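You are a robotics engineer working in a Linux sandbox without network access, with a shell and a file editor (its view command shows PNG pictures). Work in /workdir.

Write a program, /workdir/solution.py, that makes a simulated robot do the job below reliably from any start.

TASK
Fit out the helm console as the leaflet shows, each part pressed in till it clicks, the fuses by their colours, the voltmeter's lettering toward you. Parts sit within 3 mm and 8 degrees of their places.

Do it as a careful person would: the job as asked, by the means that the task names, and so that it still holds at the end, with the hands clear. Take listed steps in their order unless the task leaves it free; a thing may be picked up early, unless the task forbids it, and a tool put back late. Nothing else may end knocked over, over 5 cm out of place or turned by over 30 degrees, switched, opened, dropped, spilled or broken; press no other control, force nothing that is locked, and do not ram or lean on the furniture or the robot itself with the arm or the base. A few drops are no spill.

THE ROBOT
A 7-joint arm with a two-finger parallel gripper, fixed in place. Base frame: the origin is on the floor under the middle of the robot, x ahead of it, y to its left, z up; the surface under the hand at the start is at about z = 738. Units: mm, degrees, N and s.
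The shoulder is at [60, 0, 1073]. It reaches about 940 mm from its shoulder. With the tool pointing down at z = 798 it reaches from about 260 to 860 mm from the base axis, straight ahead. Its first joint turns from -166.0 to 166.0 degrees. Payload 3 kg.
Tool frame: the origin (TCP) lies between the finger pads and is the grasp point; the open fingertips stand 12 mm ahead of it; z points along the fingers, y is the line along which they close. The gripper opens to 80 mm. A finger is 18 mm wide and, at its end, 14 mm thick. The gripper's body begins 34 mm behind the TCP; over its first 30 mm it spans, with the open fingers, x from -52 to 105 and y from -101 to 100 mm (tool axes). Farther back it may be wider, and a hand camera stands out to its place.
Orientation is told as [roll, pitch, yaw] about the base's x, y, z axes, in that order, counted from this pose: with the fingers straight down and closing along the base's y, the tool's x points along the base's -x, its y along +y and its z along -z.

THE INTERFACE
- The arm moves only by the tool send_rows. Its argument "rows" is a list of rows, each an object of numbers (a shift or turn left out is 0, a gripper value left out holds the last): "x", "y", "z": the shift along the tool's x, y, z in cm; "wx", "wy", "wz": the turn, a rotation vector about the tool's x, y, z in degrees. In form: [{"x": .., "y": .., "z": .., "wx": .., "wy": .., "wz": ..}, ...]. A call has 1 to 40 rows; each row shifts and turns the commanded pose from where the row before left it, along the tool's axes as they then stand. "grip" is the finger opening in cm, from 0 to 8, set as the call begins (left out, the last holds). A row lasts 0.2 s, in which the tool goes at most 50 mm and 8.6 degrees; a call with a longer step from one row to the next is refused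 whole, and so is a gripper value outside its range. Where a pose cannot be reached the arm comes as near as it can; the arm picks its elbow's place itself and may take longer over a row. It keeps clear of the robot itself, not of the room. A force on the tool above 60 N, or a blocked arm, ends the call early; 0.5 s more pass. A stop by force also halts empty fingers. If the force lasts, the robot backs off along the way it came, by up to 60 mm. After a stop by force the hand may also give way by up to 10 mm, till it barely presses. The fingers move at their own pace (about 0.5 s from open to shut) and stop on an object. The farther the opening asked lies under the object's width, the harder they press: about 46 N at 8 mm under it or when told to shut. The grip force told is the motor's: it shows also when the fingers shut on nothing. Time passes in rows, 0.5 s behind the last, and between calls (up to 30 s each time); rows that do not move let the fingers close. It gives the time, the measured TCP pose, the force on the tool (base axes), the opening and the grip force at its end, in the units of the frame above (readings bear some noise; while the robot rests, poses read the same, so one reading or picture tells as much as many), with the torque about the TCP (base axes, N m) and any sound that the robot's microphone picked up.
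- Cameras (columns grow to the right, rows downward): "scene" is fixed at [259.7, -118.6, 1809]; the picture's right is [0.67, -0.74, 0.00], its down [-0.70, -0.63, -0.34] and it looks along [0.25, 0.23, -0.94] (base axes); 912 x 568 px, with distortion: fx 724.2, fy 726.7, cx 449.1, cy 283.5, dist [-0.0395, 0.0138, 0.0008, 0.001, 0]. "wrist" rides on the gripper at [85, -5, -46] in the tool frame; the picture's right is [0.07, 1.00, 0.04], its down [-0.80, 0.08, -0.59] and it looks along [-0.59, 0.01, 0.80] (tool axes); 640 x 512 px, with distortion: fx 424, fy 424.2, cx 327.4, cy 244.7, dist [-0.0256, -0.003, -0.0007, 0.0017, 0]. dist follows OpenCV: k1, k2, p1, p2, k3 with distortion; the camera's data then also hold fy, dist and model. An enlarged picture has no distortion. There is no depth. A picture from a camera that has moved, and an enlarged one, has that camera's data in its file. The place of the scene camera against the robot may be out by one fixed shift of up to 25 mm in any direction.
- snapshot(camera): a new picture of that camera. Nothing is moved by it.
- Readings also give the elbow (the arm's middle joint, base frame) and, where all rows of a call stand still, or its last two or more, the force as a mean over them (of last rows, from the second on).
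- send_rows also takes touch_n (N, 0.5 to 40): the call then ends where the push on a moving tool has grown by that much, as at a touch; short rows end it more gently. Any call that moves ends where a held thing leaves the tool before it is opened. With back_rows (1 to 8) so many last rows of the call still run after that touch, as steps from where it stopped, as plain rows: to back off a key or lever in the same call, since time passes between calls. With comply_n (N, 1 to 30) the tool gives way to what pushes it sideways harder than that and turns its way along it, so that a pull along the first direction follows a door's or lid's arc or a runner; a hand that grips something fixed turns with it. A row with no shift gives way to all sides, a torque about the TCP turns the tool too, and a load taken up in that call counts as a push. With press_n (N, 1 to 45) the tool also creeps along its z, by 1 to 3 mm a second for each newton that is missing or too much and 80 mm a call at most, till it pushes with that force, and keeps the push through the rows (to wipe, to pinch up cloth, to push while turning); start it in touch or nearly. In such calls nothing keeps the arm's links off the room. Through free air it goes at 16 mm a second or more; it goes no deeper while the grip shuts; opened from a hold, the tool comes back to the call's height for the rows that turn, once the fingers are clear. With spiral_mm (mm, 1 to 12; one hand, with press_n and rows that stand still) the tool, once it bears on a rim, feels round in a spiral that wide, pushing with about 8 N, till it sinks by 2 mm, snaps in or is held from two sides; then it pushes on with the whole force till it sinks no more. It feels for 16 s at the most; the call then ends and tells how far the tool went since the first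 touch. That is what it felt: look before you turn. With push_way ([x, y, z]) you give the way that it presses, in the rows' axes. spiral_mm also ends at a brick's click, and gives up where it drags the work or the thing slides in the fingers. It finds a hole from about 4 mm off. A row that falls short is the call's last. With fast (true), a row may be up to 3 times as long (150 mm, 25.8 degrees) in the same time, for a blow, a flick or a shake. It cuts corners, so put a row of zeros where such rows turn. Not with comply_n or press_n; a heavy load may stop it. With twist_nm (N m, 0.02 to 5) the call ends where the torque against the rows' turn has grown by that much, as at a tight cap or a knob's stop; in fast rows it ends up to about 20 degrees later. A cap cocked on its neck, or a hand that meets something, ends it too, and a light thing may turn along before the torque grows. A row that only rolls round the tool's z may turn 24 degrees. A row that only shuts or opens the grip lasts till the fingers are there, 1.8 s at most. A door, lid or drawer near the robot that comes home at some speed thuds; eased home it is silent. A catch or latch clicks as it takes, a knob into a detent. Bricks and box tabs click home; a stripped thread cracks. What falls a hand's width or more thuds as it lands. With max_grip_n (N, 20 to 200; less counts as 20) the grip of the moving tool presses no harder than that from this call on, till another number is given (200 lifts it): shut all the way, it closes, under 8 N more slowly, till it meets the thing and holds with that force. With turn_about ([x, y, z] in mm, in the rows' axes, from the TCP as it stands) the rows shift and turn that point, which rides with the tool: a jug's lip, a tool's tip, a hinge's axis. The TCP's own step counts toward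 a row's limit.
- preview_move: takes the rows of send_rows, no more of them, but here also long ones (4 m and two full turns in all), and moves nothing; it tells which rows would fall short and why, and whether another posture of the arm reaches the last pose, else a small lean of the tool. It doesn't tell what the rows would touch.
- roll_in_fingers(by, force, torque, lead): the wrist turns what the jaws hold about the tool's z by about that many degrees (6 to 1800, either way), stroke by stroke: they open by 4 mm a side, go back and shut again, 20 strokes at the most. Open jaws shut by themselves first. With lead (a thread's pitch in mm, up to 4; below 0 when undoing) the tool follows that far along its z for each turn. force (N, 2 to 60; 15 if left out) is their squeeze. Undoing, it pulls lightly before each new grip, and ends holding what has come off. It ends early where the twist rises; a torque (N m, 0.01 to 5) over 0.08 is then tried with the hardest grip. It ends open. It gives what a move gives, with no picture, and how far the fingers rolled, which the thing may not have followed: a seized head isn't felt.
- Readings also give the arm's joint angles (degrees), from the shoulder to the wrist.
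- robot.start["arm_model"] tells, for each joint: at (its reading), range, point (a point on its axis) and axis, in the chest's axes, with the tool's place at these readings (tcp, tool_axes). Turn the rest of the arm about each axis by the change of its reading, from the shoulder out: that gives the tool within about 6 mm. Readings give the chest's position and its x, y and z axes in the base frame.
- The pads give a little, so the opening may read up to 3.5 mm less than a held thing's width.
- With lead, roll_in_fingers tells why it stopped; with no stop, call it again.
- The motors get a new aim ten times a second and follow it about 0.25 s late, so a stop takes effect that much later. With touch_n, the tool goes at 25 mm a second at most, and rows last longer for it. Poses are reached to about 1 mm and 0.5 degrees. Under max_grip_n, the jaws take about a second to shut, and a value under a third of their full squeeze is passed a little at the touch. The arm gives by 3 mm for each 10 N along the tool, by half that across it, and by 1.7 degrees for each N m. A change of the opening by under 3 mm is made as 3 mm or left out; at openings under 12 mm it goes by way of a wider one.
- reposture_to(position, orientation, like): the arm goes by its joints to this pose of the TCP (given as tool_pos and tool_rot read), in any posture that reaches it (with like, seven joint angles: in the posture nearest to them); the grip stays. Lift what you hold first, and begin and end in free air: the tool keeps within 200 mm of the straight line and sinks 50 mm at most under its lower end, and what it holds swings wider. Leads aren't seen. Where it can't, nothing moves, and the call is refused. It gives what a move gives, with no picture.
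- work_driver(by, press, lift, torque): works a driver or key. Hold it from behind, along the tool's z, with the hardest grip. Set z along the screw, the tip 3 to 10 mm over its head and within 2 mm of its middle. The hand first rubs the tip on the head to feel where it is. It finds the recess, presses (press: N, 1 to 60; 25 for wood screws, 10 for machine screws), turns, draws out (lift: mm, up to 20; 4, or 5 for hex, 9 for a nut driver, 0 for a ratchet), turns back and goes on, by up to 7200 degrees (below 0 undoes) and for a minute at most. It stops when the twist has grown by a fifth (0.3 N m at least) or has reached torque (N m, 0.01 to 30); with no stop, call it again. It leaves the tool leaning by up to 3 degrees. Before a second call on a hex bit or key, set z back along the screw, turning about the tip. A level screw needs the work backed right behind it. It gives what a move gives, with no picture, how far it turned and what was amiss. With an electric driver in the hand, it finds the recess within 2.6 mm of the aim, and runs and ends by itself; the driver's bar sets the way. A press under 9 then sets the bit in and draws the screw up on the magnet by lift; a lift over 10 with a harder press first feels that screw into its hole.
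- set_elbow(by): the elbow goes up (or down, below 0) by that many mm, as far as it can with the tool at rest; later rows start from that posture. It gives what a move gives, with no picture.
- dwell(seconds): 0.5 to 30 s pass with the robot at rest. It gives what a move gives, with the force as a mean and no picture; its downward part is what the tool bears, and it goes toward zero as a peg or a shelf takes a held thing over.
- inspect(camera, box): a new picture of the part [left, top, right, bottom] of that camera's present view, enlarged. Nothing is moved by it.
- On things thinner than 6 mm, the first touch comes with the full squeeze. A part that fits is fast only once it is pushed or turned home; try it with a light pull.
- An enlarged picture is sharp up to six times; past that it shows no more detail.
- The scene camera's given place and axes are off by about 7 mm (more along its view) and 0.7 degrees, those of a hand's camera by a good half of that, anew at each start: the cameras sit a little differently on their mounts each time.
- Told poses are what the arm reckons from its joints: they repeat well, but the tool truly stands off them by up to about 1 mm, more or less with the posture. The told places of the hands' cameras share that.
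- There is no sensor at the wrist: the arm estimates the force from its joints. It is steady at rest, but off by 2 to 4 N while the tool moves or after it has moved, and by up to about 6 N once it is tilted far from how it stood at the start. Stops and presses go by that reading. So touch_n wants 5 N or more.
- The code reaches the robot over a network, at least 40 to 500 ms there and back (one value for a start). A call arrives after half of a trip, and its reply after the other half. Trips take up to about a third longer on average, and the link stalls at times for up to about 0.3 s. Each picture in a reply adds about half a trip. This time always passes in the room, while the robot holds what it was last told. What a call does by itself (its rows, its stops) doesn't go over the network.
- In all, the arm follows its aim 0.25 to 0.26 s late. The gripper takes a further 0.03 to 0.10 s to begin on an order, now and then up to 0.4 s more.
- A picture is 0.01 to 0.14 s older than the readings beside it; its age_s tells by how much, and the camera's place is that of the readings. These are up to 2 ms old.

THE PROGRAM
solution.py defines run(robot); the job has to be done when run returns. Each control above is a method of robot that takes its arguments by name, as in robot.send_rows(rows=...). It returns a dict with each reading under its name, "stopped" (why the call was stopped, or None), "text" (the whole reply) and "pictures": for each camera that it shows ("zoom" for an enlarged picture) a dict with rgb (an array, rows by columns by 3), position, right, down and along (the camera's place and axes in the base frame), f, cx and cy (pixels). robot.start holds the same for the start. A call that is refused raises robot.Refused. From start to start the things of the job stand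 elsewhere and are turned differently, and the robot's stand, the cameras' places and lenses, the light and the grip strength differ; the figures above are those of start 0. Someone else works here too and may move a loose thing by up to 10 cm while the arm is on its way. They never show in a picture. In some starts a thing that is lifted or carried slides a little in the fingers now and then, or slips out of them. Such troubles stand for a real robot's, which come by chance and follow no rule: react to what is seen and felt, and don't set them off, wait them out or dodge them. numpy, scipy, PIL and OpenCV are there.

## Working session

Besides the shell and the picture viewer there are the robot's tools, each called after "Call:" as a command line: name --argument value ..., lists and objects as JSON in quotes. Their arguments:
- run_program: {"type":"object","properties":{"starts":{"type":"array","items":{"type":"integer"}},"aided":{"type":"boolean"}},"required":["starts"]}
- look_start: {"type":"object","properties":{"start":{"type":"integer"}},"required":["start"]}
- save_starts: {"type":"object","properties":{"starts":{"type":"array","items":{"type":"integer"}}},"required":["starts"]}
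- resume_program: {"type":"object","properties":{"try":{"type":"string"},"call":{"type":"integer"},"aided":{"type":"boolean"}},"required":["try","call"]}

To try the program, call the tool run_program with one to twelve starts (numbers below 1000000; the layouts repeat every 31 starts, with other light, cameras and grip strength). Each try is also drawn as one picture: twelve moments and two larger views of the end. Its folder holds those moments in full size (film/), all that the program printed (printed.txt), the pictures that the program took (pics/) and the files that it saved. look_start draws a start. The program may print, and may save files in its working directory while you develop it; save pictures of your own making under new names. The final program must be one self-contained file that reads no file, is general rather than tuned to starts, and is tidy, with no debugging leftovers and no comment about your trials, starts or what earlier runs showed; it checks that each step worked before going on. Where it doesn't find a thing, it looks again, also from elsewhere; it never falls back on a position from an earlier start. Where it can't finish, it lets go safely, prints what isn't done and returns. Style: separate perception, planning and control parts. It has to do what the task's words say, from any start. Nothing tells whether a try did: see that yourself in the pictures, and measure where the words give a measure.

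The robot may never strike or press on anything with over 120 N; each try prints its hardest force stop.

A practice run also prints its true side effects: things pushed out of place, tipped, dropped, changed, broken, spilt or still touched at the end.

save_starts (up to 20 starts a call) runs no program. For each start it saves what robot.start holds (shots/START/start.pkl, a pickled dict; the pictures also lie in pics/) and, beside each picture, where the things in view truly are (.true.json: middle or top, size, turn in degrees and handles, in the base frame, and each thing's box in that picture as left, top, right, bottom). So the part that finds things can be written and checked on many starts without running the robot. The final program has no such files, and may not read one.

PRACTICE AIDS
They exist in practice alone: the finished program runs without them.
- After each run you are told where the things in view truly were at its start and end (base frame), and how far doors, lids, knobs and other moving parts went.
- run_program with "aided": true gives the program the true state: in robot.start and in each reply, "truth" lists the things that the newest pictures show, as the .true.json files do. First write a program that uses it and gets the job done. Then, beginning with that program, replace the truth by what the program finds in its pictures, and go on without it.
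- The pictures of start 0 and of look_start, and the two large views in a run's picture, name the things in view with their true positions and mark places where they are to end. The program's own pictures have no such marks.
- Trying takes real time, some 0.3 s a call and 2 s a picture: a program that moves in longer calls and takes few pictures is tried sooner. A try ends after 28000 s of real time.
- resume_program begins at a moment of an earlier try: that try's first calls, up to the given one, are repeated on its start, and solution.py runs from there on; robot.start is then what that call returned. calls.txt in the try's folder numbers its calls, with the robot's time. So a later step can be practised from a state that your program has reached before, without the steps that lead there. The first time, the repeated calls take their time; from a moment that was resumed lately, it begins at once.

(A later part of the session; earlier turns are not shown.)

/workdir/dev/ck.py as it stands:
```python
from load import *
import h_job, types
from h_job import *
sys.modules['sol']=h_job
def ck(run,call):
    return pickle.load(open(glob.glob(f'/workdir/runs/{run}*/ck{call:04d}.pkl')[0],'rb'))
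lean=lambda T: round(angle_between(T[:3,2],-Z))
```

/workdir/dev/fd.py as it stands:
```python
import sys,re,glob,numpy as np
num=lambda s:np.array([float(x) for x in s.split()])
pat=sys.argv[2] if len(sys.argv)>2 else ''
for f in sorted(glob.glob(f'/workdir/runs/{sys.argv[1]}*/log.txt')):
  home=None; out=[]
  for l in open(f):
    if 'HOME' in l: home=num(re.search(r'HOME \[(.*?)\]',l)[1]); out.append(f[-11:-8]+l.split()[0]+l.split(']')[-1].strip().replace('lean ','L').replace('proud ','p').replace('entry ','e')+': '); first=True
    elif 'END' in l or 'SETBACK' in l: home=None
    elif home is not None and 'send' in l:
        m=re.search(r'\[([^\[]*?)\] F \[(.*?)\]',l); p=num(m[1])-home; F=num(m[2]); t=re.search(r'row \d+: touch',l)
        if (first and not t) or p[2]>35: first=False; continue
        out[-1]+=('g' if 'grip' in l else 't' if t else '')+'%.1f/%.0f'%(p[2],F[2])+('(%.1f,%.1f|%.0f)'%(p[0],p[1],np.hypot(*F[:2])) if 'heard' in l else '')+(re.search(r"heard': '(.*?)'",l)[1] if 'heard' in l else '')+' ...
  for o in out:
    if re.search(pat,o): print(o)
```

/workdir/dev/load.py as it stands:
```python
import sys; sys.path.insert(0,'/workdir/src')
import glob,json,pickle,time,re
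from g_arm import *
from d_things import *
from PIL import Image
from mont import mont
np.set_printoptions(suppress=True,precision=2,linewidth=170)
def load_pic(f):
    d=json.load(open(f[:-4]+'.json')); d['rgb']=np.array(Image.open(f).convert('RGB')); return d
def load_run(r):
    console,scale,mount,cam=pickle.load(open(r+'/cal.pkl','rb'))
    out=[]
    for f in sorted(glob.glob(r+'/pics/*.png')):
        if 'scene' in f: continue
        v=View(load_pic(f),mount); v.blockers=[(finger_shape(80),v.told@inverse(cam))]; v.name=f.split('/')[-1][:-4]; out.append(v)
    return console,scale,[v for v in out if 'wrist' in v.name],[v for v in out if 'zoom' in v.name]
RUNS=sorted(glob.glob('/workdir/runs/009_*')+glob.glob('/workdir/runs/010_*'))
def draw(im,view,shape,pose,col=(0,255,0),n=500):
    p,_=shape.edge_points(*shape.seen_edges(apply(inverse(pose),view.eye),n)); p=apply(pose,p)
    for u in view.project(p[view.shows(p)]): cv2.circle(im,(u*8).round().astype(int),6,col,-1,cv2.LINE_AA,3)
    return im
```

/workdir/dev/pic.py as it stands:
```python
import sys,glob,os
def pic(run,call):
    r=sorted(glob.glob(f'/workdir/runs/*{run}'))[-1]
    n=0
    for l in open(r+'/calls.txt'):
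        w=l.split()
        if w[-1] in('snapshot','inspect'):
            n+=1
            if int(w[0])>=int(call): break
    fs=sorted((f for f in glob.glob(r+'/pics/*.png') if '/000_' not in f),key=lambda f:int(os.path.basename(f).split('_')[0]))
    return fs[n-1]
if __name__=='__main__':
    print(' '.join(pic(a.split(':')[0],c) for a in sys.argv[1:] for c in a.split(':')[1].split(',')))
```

```bash
cd /workdir && cat src/f_grasps.py
```

```text
from e_planning import *  # BUILD-DROP


# ======================================================================================
# Planning: grasps, and carrying a part to its seat or to a better place
# ======================================================================================

LEANS = (0, 10, 20, 28, 34, 40, 45, 49, 52, 55, 58)
PICK_HOVER, PLACE_HOVER = 65, 60
CLEARING = 250      # how far a neighbour is taken away from a part that it hems in


@dataclass(eq=False)
class Grasp:
    tool: np.ndarray        # the tool's pose in the part's frame
    width: float
    cost: float
    on_table: bool          # the part is so thin that the fingertips have to feel for the table


@dataclass(eq=False)
class Stop:
    """One end of a carry: the part's pose there, and the posture from which the hand goes in."""
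    pose: np.ndarray
    posture: np.ndarray
    opening: float
    cost: float
    proud: float = 0.0      # how far above that pose the hand has to let go


@dataclass(eq=False)
class Carry:
    grasp: Grasp
    pick: Stop
    place: Stop
    to_seat: bool
    cost: float             # of this carry and of all that is left to do with the part

    @property
    def tool(self):
        return self.pick.pose @ self.grasp.tool


@dataclass(eq=False)
class Drag:
    """Drawing a part over the table, under the shut fingertips."""
    tool: np.ndarray        # with the fingertips on the part
    posture: np.ndarray
    way: np.ndarray
    cost: float = 30.0


def way_out(tool):
    """The direction from which the hand comes to a part: between the vertical and its own axis."""
    return unit(Z - tool[:3, 2])


def lean_of(tool):
    return angle_between(tool[:3, 2], -Z)


def lean_cost(lean):
    return abs(lean) / 50 + (lean / 55) ** 2


def held_face(kind, axis, solid):
    """The points of what the fingers hold, its width, and how low and high they may reach."""
    shape = kind.shape
    if solid is None:
        foot = shape.points[shape.points[:, 2] < shape.low[2] + 0.1]
        return foot * (1, 1, 0) + shape.middle * Z, np.ptp(shape.points[:, 2]), -np.inf, np.inf
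    face = shape.solids[solid]
    width, level = np.ptp(face[:, axis]), face[:, 2].mean()
    wider = [s[:, 2] for s in shape.solids if np.ptp(s[:, axis]) > width + 2]
    return (face, width, max((z.max() + 1 for z in wider if z.mean() < level), default=-np.inf),
            min((z.min() - 1 for z in wider if z.mean() > level), default=np.inf))


def grasps(kind, up, height, to_fit):
    """The ways to take a part whose origin lies at a height above its support, best first.

    up: the vertical in the part's frame; to_fit: whether its lower end has to stay free.
    """
    thin = np.ptp(kind.shape.points @ up) < 8
    spins = range(0, 180, 15) if not kind.spins and abs(up[2]) > 0.9 else [0]
    found = []
    for rank, (axis, solid) in enumerate(kind.holds):
        face, width, floor, ceiling = held_face(kind, axis, solid)
        if abs(up[axis]) > 0.2 or (to_fit and solid is None):
            continue
        floor = max(floor, kind.finger_floor) if to_fit else floor
        middle, closing = (face.min(0) + face.max(0)) / 2, np.eye(3)[axis]
        pads = np.array([(x, 0, z) for x in (-9, 9) for z in (-12, FINGERTIP)])
        for side, lean in itertools.product((1, -1), {*LEANS, *np.negative(LEANS)}):
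            along = apply(turn(closing, lean), unit(closing * up[axis] - up))
            axes = np.column_stack([np.cross(side * closing, along), side * closing, along])
            lowest = min(np.min(finger_points(round(width) + 8) @ axes.T @ up) - (0 if thin else 2),
                         np.min(HAND_POINTS @ axes.T @ up) - (1.1 if thin else 3.5))
            levels = pads @ axes[2]
            limits = [(up, -height - lowest), (Z, floor - levels.min()), (-Z, levels.max() - ceiling)]
            for aside in (0, -6, 6) if abs(lean) <= 20 and not to_fit else (0,):
                place = middle - 3 * along + aside * axes[:, 0]
                for normal, least in limits * 3:
                    slide = normal - closing * normal[axis]
                    place = place + slide * max(0, least - normal @ place) / max(slide @ slide, 0.1)
                outline = cv2.convexHull(((face - place) @ axes[:, ::2]).astype(np.float32))
                area = cv2.intersectConvexConvex(outline, PAD.astype(np.float32))[0]
                share = area / min(cv2.contourArea(outline), 200)
                if share > 0.17 and all(normal @ place > least - 0.1 for normal, least in limits):
                    cost = (lean_cost(lean) + 1.4 * max(0, np.log(0.8 / share)) + 0.1 * rank
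                            + abs(aside) / 8 + (solid is None) * (2 if thin else 0.5))
                    found += [Grasp(turn(Z, spin) @ pose_of(axes, place), width, cost, thin)
                              for spin in spins]
    return sorted(found, key=lambda grasp: grasp.cost)


class PartPlanner:
    """Plans the next move of one part: to its seat if it can be, else to a better place.

    shunned: tool poses in which taking a part has failed.
    """

    REGRASP_COST = 1.5

    def __init__(self, model, bench, thing, seat, shunned=()):
        self.bench, self.thing, self.seat, self.kind = bench, thing, seat, thing.kind
        self.obstacles = Obstacles.of(bench, thing)
        self.motion = Motion(model, self.obstacles)
        self.shunned, self.seated = shunned, {}

    def renewed(self):
        """The same planner, for the bench as it is known now."""
        return PartPlanner(self.motion.model, self.bench, self.thing, self.seat, self.shunned)

    def plan(self):
        """The cheapest carry, or a drag if the part cannot be taken where it lies; or None."""
        direct = self.straight_to_seat()
        carry = self.to_better_place(direct.cost if direct else np.inf) or direct
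        return carry if carry and carry.pick.cost < 6 else self.drag() or carry

    def _distrust(self, tool):
        return 3 * sum(np.all(np.less(apart(tool, other), (15, 20))) for other in self.shunned)

    def _grasps(self, to_fit):
        pose, holder = self.thing.pose, self.thing.holder
        support = holder.points[:, 2].max() if holder else self.bench.table_z
        return grasps(self.kind, pose[2, :3], pose[2, 3] - support, to_fit)

    def on_table(self, pose, grasp, margin=2.0):
        """The stop for taking the part from a pose on the table, or leaving it there; or None."""
        tool = pose @ grasp.tool
        hover = PICK_HOVER * way_out(tool)
        for spare, least in ((12, max(5, margin)), (7, margin)):
            gap = self.obstacles.swept_gap(tool, grasp.width + spare, hover, least)
            if gap >= least:
                found = self.motion.posture(tool, hover)
                return found and Stop(pose, found[0], grasp.width + spare,
                                      found[1] + max(0, 10 - gap) / 4 + self._distrust(tool))
        return None

    def at_seat(self, grasp):
        """The stop for fitting the part in a grasp, or None."""
        if grasp not in self.seated:
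            poses = [self.bench.console @ shift(self.seat.place) @ t for t in self.kind.twins()]
            stops = [self._seat_stop(pose, grasp) for pose in poses if lean_of(grasp.tool) < 65]
            self.seated[grasp] = min(filter(None, stops), key=lambda stop: stop.cost, default=None)
        return self.seated[grasp]

    def _seat_stop(self, pose, grasp):
        opening = grasp.width + 6
        for proud in np.linspace(0, 0.6 * self.kind.entry, 9):
            tool = shift(0, 0, proud) @ pose @ grasp.tool
            if all(self.obstacles.hand_gap(shift(0, 0, up) @ tool, opening) > margin
                   for up, margin in ((0, 0.6 if grasp.on_table else 1), (12, 2))):
                found = self.motion.posture(tool, (PLACE_HOVER - proud) * Z)
                cost = lean_cost(lean_of(tool)) + 0.5 * (proud > 0) + 2 * proud / self.kind.entry
                return found and Stop(pose, found[0], opening, found[1] + cost, proud)
        return None

    def to_press(self, joints):
        """The stop, with the tool's pose, for pressing the part home in its seat; or None."""
        kind, stops = self.kind, []
        width, height = 2 * kind.shape.high[1], kind.shape.high[2]
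        opening, level = (0, height) if kind.stands else (width + 22, 0.35 * height)
        for yaw in range(0, 360, 90 if kind.stands else 180):
            tool = self.thing.pose @ shift(0, 0, level + FINGERTIP) @ turn(Z, yaw) @ TOOL_DOWN
            if self.obstacles.hand_gap(tool, opening) > 2 and (
                    found := self.motion.posture(tool, PLACE_HOVER * Z)):
                cost = found[1] + np.abs(found[0] - joints).max() / 200
                stops.append(Stop(tool, found[0], opening, cost))
        return min(stops, key=lambda stop: stop.cost, default=None)

    def straight_to_seat(self):
        best, limit = None, np.inf
        for grasp in self._grasps(to_fit=True):
            pick = grasp.cost < limit and self.on_table(self.thing.pose, grasp)
            place = pick and grasp.cost + pick.cost < limit and self.at_seat(grasp)
            if place and grasp.cost + pick.cost + place.cost < limit:
                best = Carry(grasp, pick, place, True, grasp.cost + pick.cost + place.cost)
                limit = best.cost - 0.25
        return best

    def _layings(self, grasp, lyings):
        """The ways to lay the part on an open table from a grasp: (cost, pose, ways on)."""
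        for (rest, ways_on), twin in itertools.product(lyings, (0, 180)[:self.kind.spins or 2]):
            pose = rest @ turn(Z, twin)
            tool = pose @ grasp.tool
            if abs(tool[2, 1]) < 0.2 and Obstacles(0, []).hand_gap(tool, grasp.width + 8) > 0:
                cost = grasp.cost + lean_cost(lean_of(tool)) + self.REGRASP_COST + ways_on[0][0]
                yield cost, pose, ways_on

    def _lyings(self):
        """The ways in which the part may be left lying, each with its cheapest ways on from
        there: (cost, grasp) to fit it, or to turn it more nearly upright."""
        lyings = []
        for rest in sorted(self.kind.rests[not self.kind.stands:], key=lambda r: -r[2, 2]):
            fitting = filter(self.at_seat, grasps(self.kind, rest[2, :3], rest[2, 3], True))
            ways_on = [(g.cost + self.at_seat(g).cost, g) for g in itertools.islice(fitting, 8)]
            better = [lying for lying in lyings if lying[0][2, 2] > rest[2, 2] + 0.3]
            if better:
                ways_on += [(cost, g) for g in grasps(self.kind, rest[2, :3], rest[2, 3], False)
                            for cost, _, _ in self._layings(g, better)]
            if ways_on:
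                lyings.append((rest, sorted(ways_on, key=lambda way: way[0])[:6]))
        return lyings

    def _free_spots(self, away_from):
        """Places on the table with room around them and within easy reach: (cost, point)."""
        bench, spots, chosen = self.bench, [], []
        ends = np.array([self.thing.middle, apply(bench.console, self.seat.place)])
        for x, y in itertools.product(*(np.arange(low + 80, high - 80, 25)
                                        for low, high in zip(bench.room.low, bench.room.high))):
            spot = apply(bench.table, (x, y, 0))
            space = self.obstacles.gap(spot[None] + 2 * Z, cap=200) - self.kind.shape.radius
            reach = np.linalg.norm((spot - self.motion.model.shoulder)[:2])
            if (space > 15 and 330 < reach < 700
                    and all(np.linalg.norm(spot - point) > CLEARING for point in away_from)):
                detour = np.linalg.norm(ends - spot, axis=1).sum() - np.linalg.norm(np.diff(ends.T))
                spots.append((detour / 500 + max(0, 1 - space / 80) + ((reach - 500) / 300) ** 2, spot))
        for cost, spot in sorted(spots, key=lambda s: s[0]):
            if all(np.linalg.norm(spot - other) > 60 for _, other in chosen):
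                chosen.append((cost, spot))
        return chosen

    def to_better_place(self, limit=np.inf, away_from=()):
        """A carry that leaves the part where, and lying how, it is easier to fit; or None if
        none stays under a cost."""
        lyings, options = self._lyings() if limit > self.REGRASP_COST + 1 else [], []
        for grasp in self._grasps(to_fit=False):
            layings = [laying for laying in self._layings(grasp, lyings) if laying[0] < limit]
            if layings and (pick := self.on_table(self.thing.pose, grasp)):
                options += [(pick.cost + cost, grasp, pick, *laying) for cost, *laying in layings]
        options.sort(key=lambda option: option[0])
        spots = self._free_spots(away_from) if options else []
        trials = sorted(((option[0] + spot[0] + 0.2 * rank, option, spot)
                         for rank, option in enumerate(options) for spot in spots),
                        key=lambda trial: trial[0])
        best = None
        for count, (_, option, (spot_cost, spot)) in enumerate(trials[:200]):
            option_cost, grasp, pick, lying, ways_on = option
            for yaw in range(0, 360, 20):
                pose, cost = shift(spot) @ turn(Z, yaw) @ lying, option_cost + spot_cost
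                place = cost + 0.05 * count < limit and self.on_table(pose, grasp, margin=4)
                if place and cost + place.cost < limit:
                    cost += place.cost + min((toll - ways_on[0][0] + stop.cost for toll, g in ways_on
                                              if (stop := self.on_table(pose, g, margin=4))),
                                             default=np.inf)
                    if cost < limit:
                        best, limit = Carry(grasp, pick, place, False, cost), cost - 0.2
        return best

    def _touches(self):
        """Tool poses with the shut fingertips on top of the part, each with its hover posture."""
        points, touches = self.thing.points, []
        top = points[points[:, 2] > points[:, 2].max() - 1.5]
        top = np.append((top.min(0) + top.max(0))[:2] / 2, top[:, 2].max())
        manners = itertools.product((0, 15, -15, 30, -30, 45, -45), (0, 15, -15, 30, -30), (0, 5, -5))
        for effort, pitch, roll, aside in sorted(
                (lean_cost(np.hypot(p, 1.5 * r)) + abs(a) / 8, p, r, a) for p, r, a in manners):
            if sum(touch[0] < effort + 1.5 for touch in touches) > 8:
                break
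            for yaw in range(0, 360, 15):
                tool = self.bench.table @ turn(Z, yaw) @ turn(Y, pitch) @ turn(X, roll) @ TOOL_DOWN
                tips = apply(tool, rectangle(18, 28, FINGERTIP, (aside, 0)))
                tool = shift(top - tips[tips[:, 2] < tips[:, 2].min() + 1].mean(0)) @ tool
                hover = PICK_HOVER * way_out(tool)
                gap = self.obstacles.swept_gap(tool, 0, hover, 2)
                if gap >= 2 and (found := self.motion.posture(tool, hover)):
                    cost = effort + found[1] + max(0, 10 - gap) / 4 + self._distrust(tool)
                    touches.append((cost, tool, found[0]))
        return sorted(touches, key=lambda touch: touch[0])

    def _slides(self, length):
        """The clear shifts of the part over the table that have some length, roomiest first."""
        points = apply(self.thing.pose, box_skin(self.kind.shape, 6))
        needed = min(self.obstacles.gap(points) - 0.3, 3)
        ways = [(self.bench.table @ turn(Z, yaw))[:3, 0] for yaw in range(0, 360, 10)]
        ways = [length * way for way in ways if self.bench.room.holds(points + length * way, 15).all()
                and all(self.obstacles.gap(points + k * way) > needed for k in range(length, 0, -5))]
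        return sorted(ways, key=lambda way: -self.obstacles.gap(points + way, cap=200))

    def drag(self):
        """A drag that brings the part to where it can be taken, or None."""
        touches = [] if self.thing.holder else self._touches()
        options, best, limit = self._grasps(to_fit=False)[:60], None, np.inf
        for length in (30, 60, 100, 160, 240) if touches else ():
            for way in self._slides(length):
                cost, pose, taking = length / 60 + touches[0][0], shift(way) @ self.thing.pose, np.inf
                for grasp in options:
                    if grasp.cost + 0.3 < min(taking, limit - cost):
                        stop = self.on_table(pose, grasp, margin=8)
                        taking = min(taking, grasp.cost + stop.cost) if stop else taking
                for effort, tool, posture in touches:
                    if (length / 60 + taking + effort < limit
                            and self.obstacles.swept_gap(tool, 0, way, 2) >= 2
                            and self.motion.follow(posture, shift(way) @ tool) is not None):
                        best, limit = Drag(tool, posture, way), length / 60 + taking + effort - 0.3
        return best


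def next_move(model, bench, seat, shunned):
    """The next move towards filling a seat, with its planner; or None.

    If no part for the seat can be moved, a part of the kit that lies near it is cleared away.
    """
    parts = bench.parts_for(seat)
    planners = [PartPlanner(model, bench, part, seat, shunned) for part in parts]
    moves = [(move, planner) for planner in planners if (move := planner.plan())]
    if moves:
        return min(moves, key=lambda pair: pair[0].cost)
    pairs = [(np.linalg.norm(part.middle - other.middle), part, other)
             for part, other in itertools.product(parts, bench.loose) if other not in parts]
    for distance, part, other in sorted(pairs, key=lambda pair: pair[0]):
        its_seat = next((s for s in bench.seats if s.takes(other) and not s.part), None)
        if its_seat and distance < CLEARING - 20:
            planner = PartPlanner(model, bench, other, its_seat, shunned)
            if move := planner.to_better_place(away_from=[part.middle]) or planner.drag():
                return move, planner
    return None
```

```bash
cd /workdir && cat dev/trace.py dev/t48.py dev/ih.py; cat dev/sm; cat dev/rs; cat dev/build.py
```

```text
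import time as _time, pickle as _pickle
np.set_printoptions(suppress=True, precision=1, linewidth=170)
_LOG = open('log.txt', 'w')
_STATE = {'pic': 0, 'call': 0}
def log(*a):
    print(f"[{_STATE['call']}]", *a, file=_LOG, flush=True)
class _Robot:
    def __init__(self, robot):
        self._r, self.start, self.Refused = robot, robot.start, robot.Refused
    def __getattr__(self, name):
        def call(**k):
            r = getattr(self._r, name)(**k)
            _STATE['call'] += 1
            if 'tool_pos' in r:
                extra = {a: b for a, b in r.items() if a not in self.start and a != 'truth' and 'mean' not in a and 'joints allow' not in a and 'stopped in' not in a and 'so far' not in a}
                log('   ', name[:4], {a: round(b, 2) for a, b in k.items() if a in ('touch_n', 'press_n', 'spiral_mm', 'grip', 'comply_n')} or '', np.array(r['tool_pos']), 'F', np.array(r['force']), 'gap', r['finger_gap'], (r['stopped'] or '').split(';')[0].replace('the force on the tool changed by as much as was asked', 'touch'), extra or '')
            return r
        return call
def _wrap(owner, name, after=None, before=None):
    f = owner[name] if isinstance(owner, dict) else getattr(owner, name)
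    def g(*a, **k):
        if before: before(*a, **k)
        t = _time.process_time()
        r = f(*a, **k)
        _STATE['dt'] = round(_time.process_time() - t, 1)
        if after: after(r, *a, **k)
        return r
    owner.__setitem__(name, g) if isinstance(owner, dict) else setattr(owner, name, g)
def _overlay(view, shape, poses, tag):
    im = view.rgb.copy()
    for pose, col in zip(poses, ((255, 0, 255), (0, 255, 0))):
        p = apply(pose, shape.edge_points(*shape.seen_edges(apply(inverse(pose), view.eye), 1500 if shape.radius > 100 else 400))[0])
        for u in view.project(p[view.shows(p)]): cv2.circle(im, (u * 8).round().astype(int), 9, col, -1, cv2.LINE_AA, 3)
    cv2.putText(im, f"{_STATE['call']} {tag}", (5, 28), 0, 1, (255, 255, 0), 2)
    cv2.imwrite(f"dbg_{_STATE['call']:04d}_{tag.split()[0]}.jpg", im[..., ::-1])
def _lean(T): return round(angle_between(T[:3, 2], -Z))
def _plan(r, p):
    log('PLAN', p.seat, apply(inverse(p.bench.console), p.thing.middle), 'up', p.thing.pose[2, :3], r and (('drag', _lean(r.tool), r.way) if isinstance(r, Drag) else (r.to_seat, 'w', round(r.grasp.width), 'lean', _lean(r.tool), _lean(r.place.pose @ r.grasp.tool), 'cost', np.array([r.grasp.cost, r.pick.cost, r.place.cost, r.cost]), 'proud', round(float(r.place.proud), 1))), _STATE['dt'], 's')
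_wrap(PartPlanner, 'plan', _plan)
def _inhand(r, view, shape, pose, tool, usual=0):
    _pickle.dump((_STATE['call'], _STATE['job'].arm.held.kind.name, pose, tool, _STATE['job'].arm.gap, usual, r), open('inhand.pk', 'ab'))
    log('INHAND', difference(np.eye(4), inverse(tool) @ r[0] @ inverse(pose) @ tool), 'origin', r[0][:3, 3] - pose[:3, 3], round(r[1], 2)); _overlay(view, shape, (pose, r[0]), 'hand %.2f' % r[1])
_wrap(globals(), 'fit_in_hand', _inhand)
_wrap(Fitter, 'sight_console', lambda r, f: log('CONSOLE', apply(r, f.arm.pose[:3, 3]) - f.arm.pose[:3, 3]))
_wrap(Bench, 'confirm', lambda r, b, t, e: log('CONFIRM', t.kind.name, r, difference(_STATE['p'], t.pose)), lambda b, t, e: _STATE.update(p=t.pose))
_wrap(Bench, 'add', lambda r, b, t: log('ADD', t.colour, t.kind and t.kind.name, apply(inverse(b.console), t.middle), round(t.score, 2), t.shape.high * 2 if not t.kind else t.pose[2, :3]))
for _n in ('take', 'set_down', 'insert', 'press', 'drag'):
    _wrap(Fitter, _n, lambda r, *a, n=_n: log('END', n, r), lambda *a, n=_n: log('BEGIN', n))
_wrap(Fitter, 'line_up', lambda r, f, p, g: log('HOME', r[1][:3, 3], p.seat, 'lean', _lean(r[1]), 'proud', round(float(r[0].proud), 1), 'entry', round(p.kind.entry, 1)))
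_wrap(PartPlanner, 'to_press', lambda r, p, j: r and log('HOME', r.pose[:3, 3], p.seat, 'press'))
_wrap(Job, 'fill', lambda r, j, s: log('SEAT', s, s.done))
_wrap(Scout, 'scan', None, lambda s, p, *a: log('SCAN', apply(inverse(s.bench.console), p), a))
_wrap(Setback, '__init__', lambda r, s, *a: log('SETBACK', *a))
import sys as _sys, types as _types
_home = Job.__module__
_sol = _sys.modules['sol'] = _types.ModuleType('sol')
for _k, _v in list(globals().items()):
    if isinstance(_v, type) and _v.__module__ == _home:
        _v.__module__ = 'sol'; setattr(_sol, _k, _v)
def checkpoint(job, *extra):
    robot, job.arm.robot, lens, reply = job.arm.robot, None, job.arm.lens, job.arm.reply
    job.arm.reply = None; lens.rgb = lens.smooth = None
    _pickle.dump((job, *extra), open(f"ck{_STATE['call']:04d}.pkl", 'wb'))
    job.arm.robot, job.arm.reply = robot, reply
_wrap(Job, 'attempt', None, lambda job, *a: (_STATE.update(job=job), checkpoint(job)))
def restore(robot, path):
    job, *extra = _pickle.load(open(path, 'rb'))
    _STATE.update(call=int(path[-8:-4]), job=job)
    job.arm.robot = _Robot(robot)
    if 'tool_pos' in robot.start: job.arm._read(robot.start)
    if not hasattr(job.arm, 'aim'): job.arm.aim = job.arm.pose
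    return job, *extra
_run = run
def run(robot):
    _run(_Robot(robot))
    log('cpu', _time.process_time())
from ih import *
import collections
def fit_in_hand2(view, shape, pose, tool, downs, usual=0.0, spread=(0.4, 0.5, 0.4, 0.4, 1, 0.4)):
    def fit(slide=(0, 0, 0), spin=0.0):
        start = tool @ shift(slide) @ turn(Y, spin) @ inverse(tool) @ pose
        found, agreement = fit_pose(view, shape, start, spread,
                                    (2, 1.5, 1, 0.7, 0.5, 0.5), tool[:3, :3], 500, tool[:3, 3])
        drift = apart(tool, found @ inverse(start) @ tool)[0]
        return agreement - 0.06 * drift, drift, found, agreement, np.linalg.norm(slide)+abs(spin)
    base = max((fit((0,y,0)) for y in (0,-.8,.8)),key=lambda f:f[0]-.03*f[4])
    oth=[fit(s*unit(w*(1,0,1))) for w in downs for s in range(3,14,2)]+[fit(spin=s) for s in (-8,8)]
    return base,max(oth,key=lambda f:f[0]-.005*f[4])
out=[]
for d in sorted(glob.glob('/workdir/runs/026*'))[int(sys.argv[1])::2]:
    job,recs=inhand(d); kinds={k.name:k.scaled(job.bench.scale) for k in KINDS}; prev=None
    for rec in recs[:62]:
        call,kind,pose,tool,gap,usual,res=rec; v=view_of(d,job,rec); sh=kinds[kind].shape
        if not usual or prev is None or prev[3]!=kind: 
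            pose=pose@shift(0,0,{'rocker':-.7,'voltmeter':-1}.get(kind,0)); downs=[]; u=0
        else: pose=tool@prev[0]; u=prev[1]; downs=np.linspace(prev[2],-tool[2,:3],1+round(angle_between(prev[2],-tool[2,:3])/35))
        if kind=='boot':
            h=inverse(tool)@pose; q=inverse(h)@np.diag([1,min(1,(gap+.7)/(2*sh.high[0])),1,1])@h; sh=Shape([apply(q,s) for s in sh.solids])
        b,o=fit_in_hand2(v,sh,pose,tool,downs,u)
        use=o if u and o[0]-.005*o[4]>b[0]+.1 else b
        prev=inverse(tool)@use[2],use[3],-tool[2,:3],kind
        dd=lambda f:difference(np.eye(4),inverse(tool)@f[2]@inverse(pose)@tool)
        out.append((d[-3:],call,kind,u,b[3],b[1],o[3],o[0]-.005*o[4]-b[0],dd(b),dd(o)))
pickle.dump(out,open(f'/tmp/ih{sys.argv[1]}.pk','wb'))
from ck import *
from pic import pic
def inhand(d):
    job,=pickle.load(open(sorted(glob.glob(d+'/ck*.pkl'))[0],'rb'))
    f=open(d+'/inhand.pk','rb'); out=[]
    while True:
        try: out.append(pickle.load(f))
        except EOFError: break
    return job,out
def view_of(d,job,rec):
    call,kind,pose,tool,gap,usual,res=rec
    return View(load_pic(pic(d.split('/')[-1],call)),job.arm.mount,[(finger_shape(gap),tool)])
#!/bin/bash
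# sm run : setbacks and oddities
for d in /workdir/runs/$1*; do echo "== $(basename $d) $(grep -c 'SEAT.*True' $d/log.txt) $(tail -1 $d/log.txt|cut -c1-22) takes $(grep -c 'BEGIN take' $d/log.txt) drags $(grep -c 'BEGIN drag' $d/log.txt) press $(grep -c 'BEGIN press' $d/log.txt) scans $(grep -c SCAN $d/log.txt)"; awk '/PLAN/{p=$3" "$4} /SETBACK/{print "  "p": "$0} /INHAND/{ if($NF<0.3) print "  "p": "$0; else {s=$0; sub(/.*origin \[/,"",s); sub(/\].*/,"",s); split(s,v," "); if(v[1]^2+v[2]^2+v[3]^2>5) print "  "p": "$0}}' $d/log.txt | sed 's/  */ /g; s/SETBACK //' | cut -c1-110; done
#!/bin/bash
# rs run call : build a solution that resumes the job from a checkpoint
f=$(ls /workdir/runs/$1*/ck$(printf %04d $2).pkl)
cat > /tmp/exp.py <<EOT
def run(robot):
    job, *extra = restore(robot, '$f')
    job.work(); job.leave(); job.report()
    log('cpu', _time.process_time())
EOT
cd /workdir; python3 dev/build.py abcdefgh dev/trace.py /tmp/exp.py
import sys,glob,re
def build(files,out='/workdir/solution.py'):
    t=''
    for f in files:
        s=''.join(l for l in open(f) if 'BUILD-DROP' not in l)
        t+=('\n\n' if t else '')+s.strip('\n')+'\n'
    open(out,'w').write(t)
if __name__=='__main__':
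    build([f for k in sys.argv[1] for f in glob.glob(f'/workdir/src/{k}_*.py')]+sys.argv[2:])
```

```bash
cd /workdir && cat dev/t49.py; python3 dev/t49.py 2>&1 | tail -60; cat dev/fd2.py; cat dev/t44.py
```

```text
import pickle,numpy as np
np.set_printoptions(suppress=True,precision=1,linewidth=170)
R=sorted(sum((pickle.load(open(f'/tmp/ih{k}.pk','rb')) for k in (0,1)),[]),key=lambda r:r[:2])
for k in sorted({r[2] for r in R}):
    for first in (1,0):
        S=[r for r in R if r[2]==k and (r[3]==0)==first and r[0]!='165' and r[7]<.1]
        print(k,first,len(S),np.quantile([r[4] for r in S],(0,.1,.5)).round(2).tolist(),np.std([r[8] for r in S],0).round(2).tolist())
for r in R:
    if r[3] and r[7]>0.02 or r[4]<.4: print(*r[:3],*['%.2f'%x for x in r[3:8]],r[8],r[9])
boot 1 27 [0.02, 0.75, 0.94] [0.21, 0.31, 0.35, 0.05, 0.25, 0.02]
boot 0 24 [0.91, 0.92, 0.96] [0.3, 0.18, 0.41, 0.04, 0.39, 0.02]
cover 1 11 [0.71, 0.72, 0.87] [0.2, 0.27, 0.32, 0.07, 0.2, 0.16]
cover 0 11 [0.73, 0.79, 0.83] [0.36, 0.35, 0.26, 0.07, 0.24, 0.17]
fuse 1 102 [0.01, 0.86, 0.94] [0.22, 0.24, 0.29, 0.18, 0.52, 0.13]
fuse 0 92 [0.67, 0.89, 0.94] [0.17, 0.28, 0.3, 0.17, 0.35, 0.13]
outlet 1 9 [0.86, 0.86, 0.89] [0.18, 0.31, 0.3, 0.25, 0.26, 0.04]
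outlet 0 9 [0.85, 0.88, 0.91] [0.29, 0.31, 0.43, 0.15, 0.14, 0.02]
relay 1 32 [0.15, 0.81, 0.88] [0.19, 0.32, 0.37, 0.19, 0.42, 0.13]
relay 0 29 [0.79, 0.87, 0.91] [0.27, 0.32, 0.32, 0.13, 0.26, 0.09]
rocker 1 78 [0.26, 0.7, 0.83] [0.39, 0.29, 0.36, 0.21, 0.79, 0.14]
rocker 0 88 [0.64, 0.79, 0.89] [0.28, 0.26, 0.33, 0.13, 0.58, 0.11]
switch grip 1 14 [0.03, 0.18, 0.94] [0.13, 0.3, 0.3, 0.16, 0.19, 0.11]
switch grip 0 8 [0.89, 0.9, 0.93] [0.27, 0.25, 0.17, 0.12, 0.09, 0.06]
voltmeter 1 11 [0.86, 0.86, 0.95] [0.37, 0.23, 0.31, 0.15, 0.21, 0.06]
voltmeter 0 10 [0.93, 0.94, 0.97] [0.41, 0.22, 0.47, 0.06, 0.24, 0.2]
163 425 relay 0.00 0.15 0.18 0.12 -0.10 [-0.1 -0.1 -0.1  0.   0.1 -0. ] [-0.4 -0.3 -0.5  0.1 -7.8 -0.1]
163 516 switch grip 0.00 0.13 0.55 0.09 -0.07 [ 0.1 -0.5  0.2  0.1  0.  -0.1] [ 0.1 -0.1  0.2  0.1 -8.1 -0. ]
163 691 rocker 0.89 0.55 0.72 0.75 0.15 [ 0.3  0.3  0.6 -0.1  0.5  0. ] [-5.8  0.2  3.6 -0.1  0.   0. ]
163 838 rocker 0.84 0.04 0.43 0.80 0.68 [-0.  -0.4  0.   0.  -0.  -0. ] [ 6.2 -0.5  7.1 -0.   2.   0. ]
164 223 fuse 0.96 0.81 0.07 0.99 0.14 [-0.  -0.  -0.1  0.  -0.5 -0. ] [-2.4  0.   1.9  0.1  0.3 -0. ]
165 218 fuse 0.00 0.29 0.29 0.41 0.07 [-0.1 -0.2 -0.2  0.   0.2 -0. ] [-0.1 -0.3 -0.2  0.   8.2 -0.1]
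165 606 fuse 0.81 0.35 0.82 0.87 0.52 [ 0.4 -0.2  0.6 -0.   0.9  0. ] [ 2.6 -0.3  1.9  0.   1.2  0. ]
165 830 fuse 0.98 0.94 1.03 0.96 0.03 [ 0.1 -0.   1.   0.   0.1  0. ] [-1.7  0.1  1.8  0.   1.2 -0. ]
166 313 fuse 0.00 0.20 0.36 0.24 0.00 [-0.2  0.2 -0.2 -0.  -0.  -0. ] [-0.1  0.2 -0.2 -0.  -8.4  0. ]
166 548 boot 0.00 0.02 0.12 0.02 -0.04 [-0.  -0.1 -0.1  0.   0.  -0. ] [ 0.1  0.   0.1 -0.   7.9 -0. ]
167 349 rocker 0.65 0.54 0.41 0.82 0.22 [ 0.1  0.4  0.2 -0.1  0.1  0. ] [-0.3  0.4 -0.5  0.  -8.4 -0.1]
167 573 boot 0.00 0.03 0.21 0.03 -0.04 [ 0.1  0.2  0.  -0.   0.   0. ] [-0. -0. -0.  0. -8. -0.]
168 217 fuse 0.62 0.51 0.49 0.96 0.39 [-0.1  0.4 -0.2 -0.1 -0.7 -0. ] [-0.3  0.4  1.9 -0.1  0.7 -0. ]
168 665 rocker 0.89 0.41 0.28 0.86 0.41 [ 0.1 -0.2  0.2 -0.  -0.3 -0. ] [ 0.  -0.2  3.  -0.1 -1.1 -0. ]
169 457 switch grip 0.00 0.03 0.05 0.03 -0.04 [ 0.   0.1  0.  -0.   0.   0. ] [-0.  -0.1 -0.   0.   7.9  0. ]
169 820 rocker 0.87 0.73 1.09 0.93 0.18 [ 0.3 -0.6 -0.9 -0.1  4.1  0.1] [-0.3 -0.7 -0.2 -0.6  7.   0.3]
170 319 fuse 0.00 0.30 0.11 0.12 -0.22 [-0.  -0.1 -0.1  0.1 -0.2 -0.1] [-0.1 -0.  -0.1 -0.   7.8 -0. ]
170 864 rocker 0.85 0.84 1.69 0.87 0.09 [ 1.1 -0.1  1.1 -0.2 -1.2  0.2] [-0.1 -0.2  2.8 -0.3  0.5  0.2]
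171 271 fuse 0.00 0.01 0.20 0.01 -0.03 [ 0.  -0.2  0.   0.   0.  -0. ] [-0.  -0.1 -0.1  0.   8.  -0. ]
172 449 relay 0.93 0.62 0.43 0.97 0.31 [ 0.2  0.3  0.3 -0.  -0.2  0. ] [-6.5  0.   2.9  0.1 -0.2 -0.1]
173 467 switch grip 0.00 0.31 0.27 0.32 -0.04 [-0.1  0.1 -0.2  0.1 -0.  -0. ] [ 0.1 -0.3  0.   0.1 -7.9 -0. ]
173 496 voltmeter 0.95 0.74 1.40 0.94 0.22 [ 0.9 -0.2  1.  -0.2 -1.6  0.2] [ 0.1 -0.2  2.2 -0.3  0.   0.1]
174 504 voltmeter 0.95 0.31 0.94 0.97 0.66 [ 0.1  0.4  0.8  0.1  1.2 -0.2] [ 0.3  0.3  3.4  0.1 -0.3 -0. ]
174 647 rocker 0.00 0.26 0.36 0.16 -0.12 [-0.1  0.3 -0.2 -0.  -0.2 -0. ] [-0.   0.1 -0.   0.  -8.   0. ]
174 672 rocker 0.93 0.37 0.41 0.90 0.50 [ 0.2 -0.3 -0.2 -0.   1.1 -0. ] [ 2.3 -0.3  2.7  0.   1.4  0. ]
174 827 outlet 0.86 0.34 0.13 0.92 0.50 [ 0.   0.   0.1 -0.   0.2 -0. ] [-0.8 -0.   4.1 -0.  -1.2 -0. ]
import subprocess,sys,re
for l in subprocess.run(['python3','/workdir/dev/fd.py',*sys.argv[1:]],capture_output=True,text=True).stdout.split('\n'):
    if not l: continue
    h,t=l.split(': ',1); w=t.split()
    pts=[(float(m[1]),int(m[2]),x) for x in w if (m:=re.match(r'[tg]?(-?[\d.]+)/(-?\d+)',x))]
    at15=next((p[0] for p in pts if p[1]>=13),None)
    sn=next((i for i,p in enumerate(pts) if 'snap' in p[2]),None)
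    h=re.sub(r'(black|red|clear|green|blue|yellow) ','',h)
    print(h,w[0] if w else '','@15',at15,('SNAP %.1f<-%.1f/%d'%(pts[sn][0],*pts[max(sn-1,0)][:2]) if sn is not None else 'none %.1f/%d'%(min(p[0] for p in pts),max(p[1] for p in pts)) if pts else ''))
from ck import *
from pic import pic
import re
np.set_printoptions(suppress=True,precision=2,linewidth=190)
num=lambda s:np.array([float(x) for x in s.split()])
for d in sorted(glob.glob('/workdir/runs/02[56]*')):
    f=sorted(glob.glob(d+'/ck*.pkl'))[0]
    job,=pickle.load(open(f,'rb'))
    L=open(d+'/log.txt').read().split('\n')
    views=[];gap=80
    for l in L:
        m=re.search(r'gap ([\d.]+)',l)
        if m: gap=float(m[1])
        if 'CONSOLE' in l:
            v=View(load_pic(pic(d.split('/')[-1],int(l[1:l.index(']')]))))
            v.blockers=[(finger_shape(gap),v.told@inverse(job.arm.told_camera))]
            views.append(v)
    views=views[:14]
    import c_vision
    # start from the known mount
    for v in views: v.told=v.told@job.arm.mount
    c,s,m,a=calibrate(views,job.bench.console,job.bench.scale,(3,2,2,1.5,1,1,0.7))
    # touches of vertical thin grasps
    t=[]
    for i,l in enumerate(L):
        if 'PLAN' in l: lean0="'lean', 0," in l and 'fuse' in l and 'drag' not in l
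        if 'BEGIN take' in l: tk=True
        if 'END take' in l: tk=False
        if "'touch_n': 6" in l and 'touch' in l[-8:] and tk and lean0:
            t.append(num(re.search(r'\} \[(.*?)\]',l)[1])[2]-12-job.bench.table_z)
    print(d[-3:],'dmount',difference(np.eye(4),m),'dcons',difference(job.bench.console,c)[:3],'ds %.4f'%(s-job.bench.scale),round(a,2),'touch',np.array(t))
```

```bash
cd /workdir && for a in "163 684 702" "164 216 236" "172 440 462"; do set -- $a; echo "== $1"; W=140 dev/lg 026_start$1 $2 $3; done
```

```text
== 163
[684] send {'grip': 0.0} [119.3 675.8 751.6] F [-2.2 1.5 -0.1] gap 41.6 
[685] INHAND [-0.1 -0.2 -0.1 0.1 -0.2 -0.] origin [0.1 -0.2 0.1] 0.72
[686] send [119.4 675.8 761.] F [-0.4 0.9 -1.2] gap 41.6 
[687] send [101.1 669.1 813.5] F [-2.4 2.5 -1.9] gap 41.6 
[687] END take None
[687] BEGIN insert
[688] repo [495.1 428.6 899.2] F [-3.8 2. -1.8] gap 41.6 
[689] repo [495.5 428.5 854.7] F [-4. 1.6 -1.4] gap 41.6 
[690] CONSOLE [0.1 0.3 -0.1]
[691] INHAND [-1.7 0.1 1.1 -0. -0.5 0.] origin [-0.3 0.2 -2.] 0.6
[691] HOME [495.1 428.8 795.9] black rocker lean 52 proud 0.0 entry 26.3
[692] send {'touch_n': 9} [494.9 428.4 830.1] F [-1.6 1.6 -3.] gap 41.6 
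[693] send {'touch_n': 7} [495.1 428.8 795.4] F [-2.8 0.3 -0.6] gap 41.6 @ 24: touch 
[694] send [494.8 428.6 795.2] F [-1.5 0.3 3.5] gap 41.6 
[695] send [494.9 428.8 795.] F [-2.4 -0.5 8.5] gap 41.6 
[696] send [494.8 428.8 794.9] F [-1.1 -0.5 12.9] gap 41.6 
[697] send [494.8 428.8 794.9] F [-1.2 -0.4 13.] gap 41.6 
[698] send [495. 428.9 795.4] F [-1.5 -1. 0.5] gap 41.6 
[699] send [494.9 428.7 795.2] F [-1.6 0.1 4.1] gap 41.6 
[700] send [494.9 428.8 795.] F [-1.9 -0.7 8.7] gap 41.6 
[701] send [494.9 428.7 794.9] F [-1.6 0.6 12.9] gap 41.6 
[702] send [494.9 428.8 794.8] F [-2.5 -0.4 17.4] gap 41.6 
== 164
[216] send {'grip': 0.0} [394.8 -348.8 746.8] F [0.9 -0.1 2.2] gap 19.4 
[217] INHAND [-0.2 0. -0.2 0. 1.5 -0.] origin [0.1 0.2 0.] 0.9
[218] send [394.7 -348.6 755.6] F [1.3 0.4 0.3] gap 19.4 
[219] send [402.3 -335.7 809.9] F [0.3 -0.3 -0.1] gap 19.4 
[219] END take None
[219] BEGIN insert
[220] repo [636.4 77.2 1100.1] F [1.7 1.3 0.3] gap 19.4 
[221] repo [636.8 76.8 860.1] F [2.1 1.2 1.8] gap 19.4 
[222] CONSOLE [0.1 -0.2 0.1]
[223] INHAND [-0. -0. 0. -0. -0.2 0.] origin [0. 0. -0.1] 0.86
[223] HOME [636.9 76.9 799.8] yellow fuse lean 58 proud 2.6 entry 6.9
[224] send {'touch_n': 9} [636.7 76.7 814.5] F [2. -0.2 2.5] gap 19.4 
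[225] send {'touch_n': 7} [637.1 76.4 806.1] F [2.4 -0.1 2.] gap 19.4 @ 9: touch 
[226] send [637. 76.4 806.1] F [5. -0.1 6.7] gap 19.4 
[227] send [637.1 76.4 806.1] F [3.5 -0.5 11.7] gap 19.4 
[228] send [636.9 76.5 806.] F [6.1 -0.6 15.6] gap 19.4 
[229] send [636.7 76.6 804.9] F [5.5 -0.6 16.4] gap 19.4 
[230] send [636.7 76.6 804.9] F [4.6 -1.1 21.] gap 19.4 
[231] send [636.7 76.7 804.9] F [4.7 -0.1 25.5] gap 19.4 
[232] send [636.7 76.7 804.8] F [5.5 -1.7 30.] gap 19.4 
[233] send [636.8 76.7 804.6] F [6.3 -0.6 34.] gap 19.4 
[234] send [636.8 76.6 801.5] F [10.5 -0.4 29.1] gap 19.4 {'heard': 'snap'}
[235] send [636.9 76.6 801.5] F [5.3 -1.6 1.9] gap 19.4 
[236] send {'grip': 2.58} [636.4 77.6 801.5] F [1.9 0.2 1.8] gap 25.5 
== 172
[440] send {'touch_n': 8} [702.7 -150.9 781.1] F [1. -0.8 0.9] gap 39.0 
[441] send {'touch_n': 7} [699.8 -145.9 756.3] F [0.8 -0.8 0.5] gap 39.0 
[442] CONFIRM relay True [1.8 1.1 -0. 0. -0. -5.8]
[443] send {'grip': 0.0} [698.5 -146.1 756.5] F [1.1 -0.2 -0.1] gap 27.6 
[444] INHAND [-0.1 0.1 -0.1 -0. 0. 0.] origin [-0.1 -0. 0.2] 0.96
[445] send [698.6 -146.1 765.8] F [1.1 -0.3 -2.1] gap 27.6 
[446] send [709.2 -158. 819.] F [1.4 0.2 -1.8] gap 27.6 
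[446] END take None
[446] BEGIN insert
[447] repo [635.1 -90.8 866.4] F [0.8 -1.7 -0.8] gap 27.5 
[448] CONSOLE [0.6 -0.7 -0.6]
[449] INHAND [-0.3 0.2 -0.3 -0. 0.2 0.] origin [0.3 -0.3 -0.1] 0.93
[449] HOME [635.8 -92.2 805.6] black relay lean 62 proud 0.0 entry 10.4
[450] send {'touch_n': 9} [635.6 -92. 823.9] F [0.1 -0.6 0.3] gap 27.5 
[451] send {'touch_n': 7} [636.1 -92.8 808.8] F [1.2 -1. -0.3] gap 27.5 @ 13: touch 
[452] send [636. -92.8 808.8] F [3.2 -2.2 1.2] gap 27.5 
[453] send [636. -92.8 808.7] F [2.4 -2.1 3.9] gap 27.5 
[454] send [636. -92.8 808.7] F [1.6 -2. 6.5] gap 27.5 
[455] send [636. -92.6 808.3] F [4. -1.7 7.3] gap 27.5 
[456] send [636. -92.6 806.5] F [4.4 -1.2 7.7] gap 27.5 {'heard': 'snap'}
[457] send [636.1 -92.6 806.4] F [4.5 -0.5 -3.1] gap 27.5 
[458] send {'grip': 3.33} [636.1 -92.6 806.4] F [0.5 -0.6 0.4] gap 33.5 
[459] send [636.2 -125.8 863.4] F [0.5 -0.2 -0.9] gap 33.5 
[459] END insert None
[459] SEAT black relay True
[459] PLAN red switch grip [-145.5 132.8 -23.5] up [-0. -0. 1.] (True, 'w', 10, 'lean', 0, 0, 'cost', ([0., 0., 0., 0.]), 'proud', 0.0) 0.1 
[459] BEGIN take
[460] send {'grip': 2.18} [636.4 -125.7 863.5] F [0.6 -0.1 -0.7] gap 21.5 
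[461] repo [702.4 165. 922.7] F [0.8 -0.9 -0.6] gap 21.5 
[462] repo [703.2 164.5 833.3] F [0.4 -0.3 0.7] gap 21.5 
```

```bash
cd /workdir && for a in "168 217 232" "168 665 690" "173 496 515" "170 864 885" "167 343 356" "169 820 840"; do set -- $a; echo "== $1"; W=120 dev/lg 026_start$1 $2 $3 | grep -E "INHAND|HOME|snap|touch $|BEGIN" | head -6; done; cat dev/ck.py dev/pic.py
```

```text
== 168
[217] INHAND [0.1 0.2 0.1 -0.1 0. -0.] origin [0.2 0.2 -0.1] 0.47
[217] HOME [495.4 425.2 804.5] blue fuse lean 0 proud 0.0 entry 6.3
[219] send {'touch_n': 7} [495.3 425.2 812.9] F [-0.2 -2.7 0.] gap 17.6 @ 9: touch 
[226] send [495.1 425.2 806.2] F [2.5 3.3 18.5] gap 17.6 {'heard': 'snap'}
[229] BEGIN take
== 168
[665] INHAND [0.1 -0. 2.1 0. -0.1 -0.] origin [0.3 0.3 -2.] 0.66
[667] send {'touch_n': 6} [305.1 501.3 758.9] F [0.4 0.9 -1.4] gap 34.4 @ 11: touch 
[669] BEGIN take
[679] INHAND [0.1 0.1 0.1 -0. -0.2 0.] origin [-0.2 -0. -0.1] 0.6
[681] BEGIN set_down
[684] INHAND [-0.1 -0.1 -0.3 0.1 0.9 -0.1] origin [0.4 0.2 0.2] 0.67
== 173
[496] INHAND [0.2 -0. 2.1 -0. -0. 0.] origin [-0.1 0.1 -2.1] 0.77
[496] HOME [507.1 463.5 802.9] black voltmeter lean 0 proud 0.0 entry 18.4
[499] send [506.9 463.2 804.1] F [0.4 -0.3 9.7] gap 29.2 {'heard': 'snap'}
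[502] BEGIN take
[512] INHAND [-0.1 -0. -0.1 0. -0.1 -0.] origin [0.1 -0. 0.1] 0.55
[514] BEGIN insert
== 170
[864] INHAND [0.1 -0.1 2. 0. 0. -0.] origin [-1.2 0.1 -1.6] 0.57
[864] HOME [283.7 478.7 805.6] red rocker lean 40 proud 0.0 entry 24.4
[866] send {'touch_n': 7} [282.9 479. 825.6] F [0.4 0.2 -0.3] gap 37.8 @ 12: touch 
[880] send [281.3 478.6 804.8] F [-5.7 -4. 41.5] gap 37.9 {'heard': 'snap'}
[883] BEGIN take
== 167
[344] INHAND [-0.1 -0. -0.2 0. -0.2 -0.] origin [-0.1 -0.1 0.3] 0.44
[346] BEGIN set_down
[349] INHAND [0. -0.2 0.1 -0. 0.1 -0.] origin [-0.1 -0.2 -0.2] 0.55
[351] send {'touch_n': 6} [102. 395. 754.3] F [-1.3 -1.1 0.4] gap 41.1 @ 9: touch 
[353] BEGIN drag
== 169
[820] INHAND [0.1 0. 0.1 -0. -0.2 -0.] origin [-0.1 0. -0.1] 0.43
[820] HOME [337.4 388.8 795.3] black rocker lean 36 proud 0.0 entry 26.2
[821] send {'touch_n': 9} [344.4 382.1 855.4] F [-1.2 0.1 -0.9] gap 40.9 @ 3: touch 
[830] INHAND [-0.1 -0. -0.2 0. -0.4 -0.] origin [-0.1 0.1 0.3] 0.43
[830] HOME [337.5 388.8 795.] black rocker lean 35 proud 0.0 entry 26.2
[831] send {'touch_n': 9} [344.8 383.1 855.2] F [-1.4 1.5 -2.] gap 40.9 @ 3: touch 
from load import *
import h_job, types
from h_job import *
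sys.modules['sol']=h_job
def ck(run,call):
    return pickle.load(open(glob.glob(f'/workdir/runs/{run}*/ck{call:04d}.pkl')[0],'rb'))
lean=lambda T: round(angle_between(T[:3,2],-Z))
import sys,glob,os
def pic(run,call):
    r=sorted(glob.glob(f'/workdir/runs/*{run}'))[-1]
    n=0
    for l in open(r+'/calls.txt'):
        w=l.split()
        if w[-1] in('snapshot','inspect'):
            n+=1
            if int(w[0])>=int(call): break
    fs=sorted((f for f in glob.glob(r+'/pics/*.png') if '/000_' not in f),key=lambda f:int(os.path.basename(f).split('_')[0]))
    return fs[n-1]
if __name__=='__main__':
    print(' '.join(pic(a.split(':')[0],c) for a in sys.argv[1:] for c in a.split(':')[1].split(',')))
```

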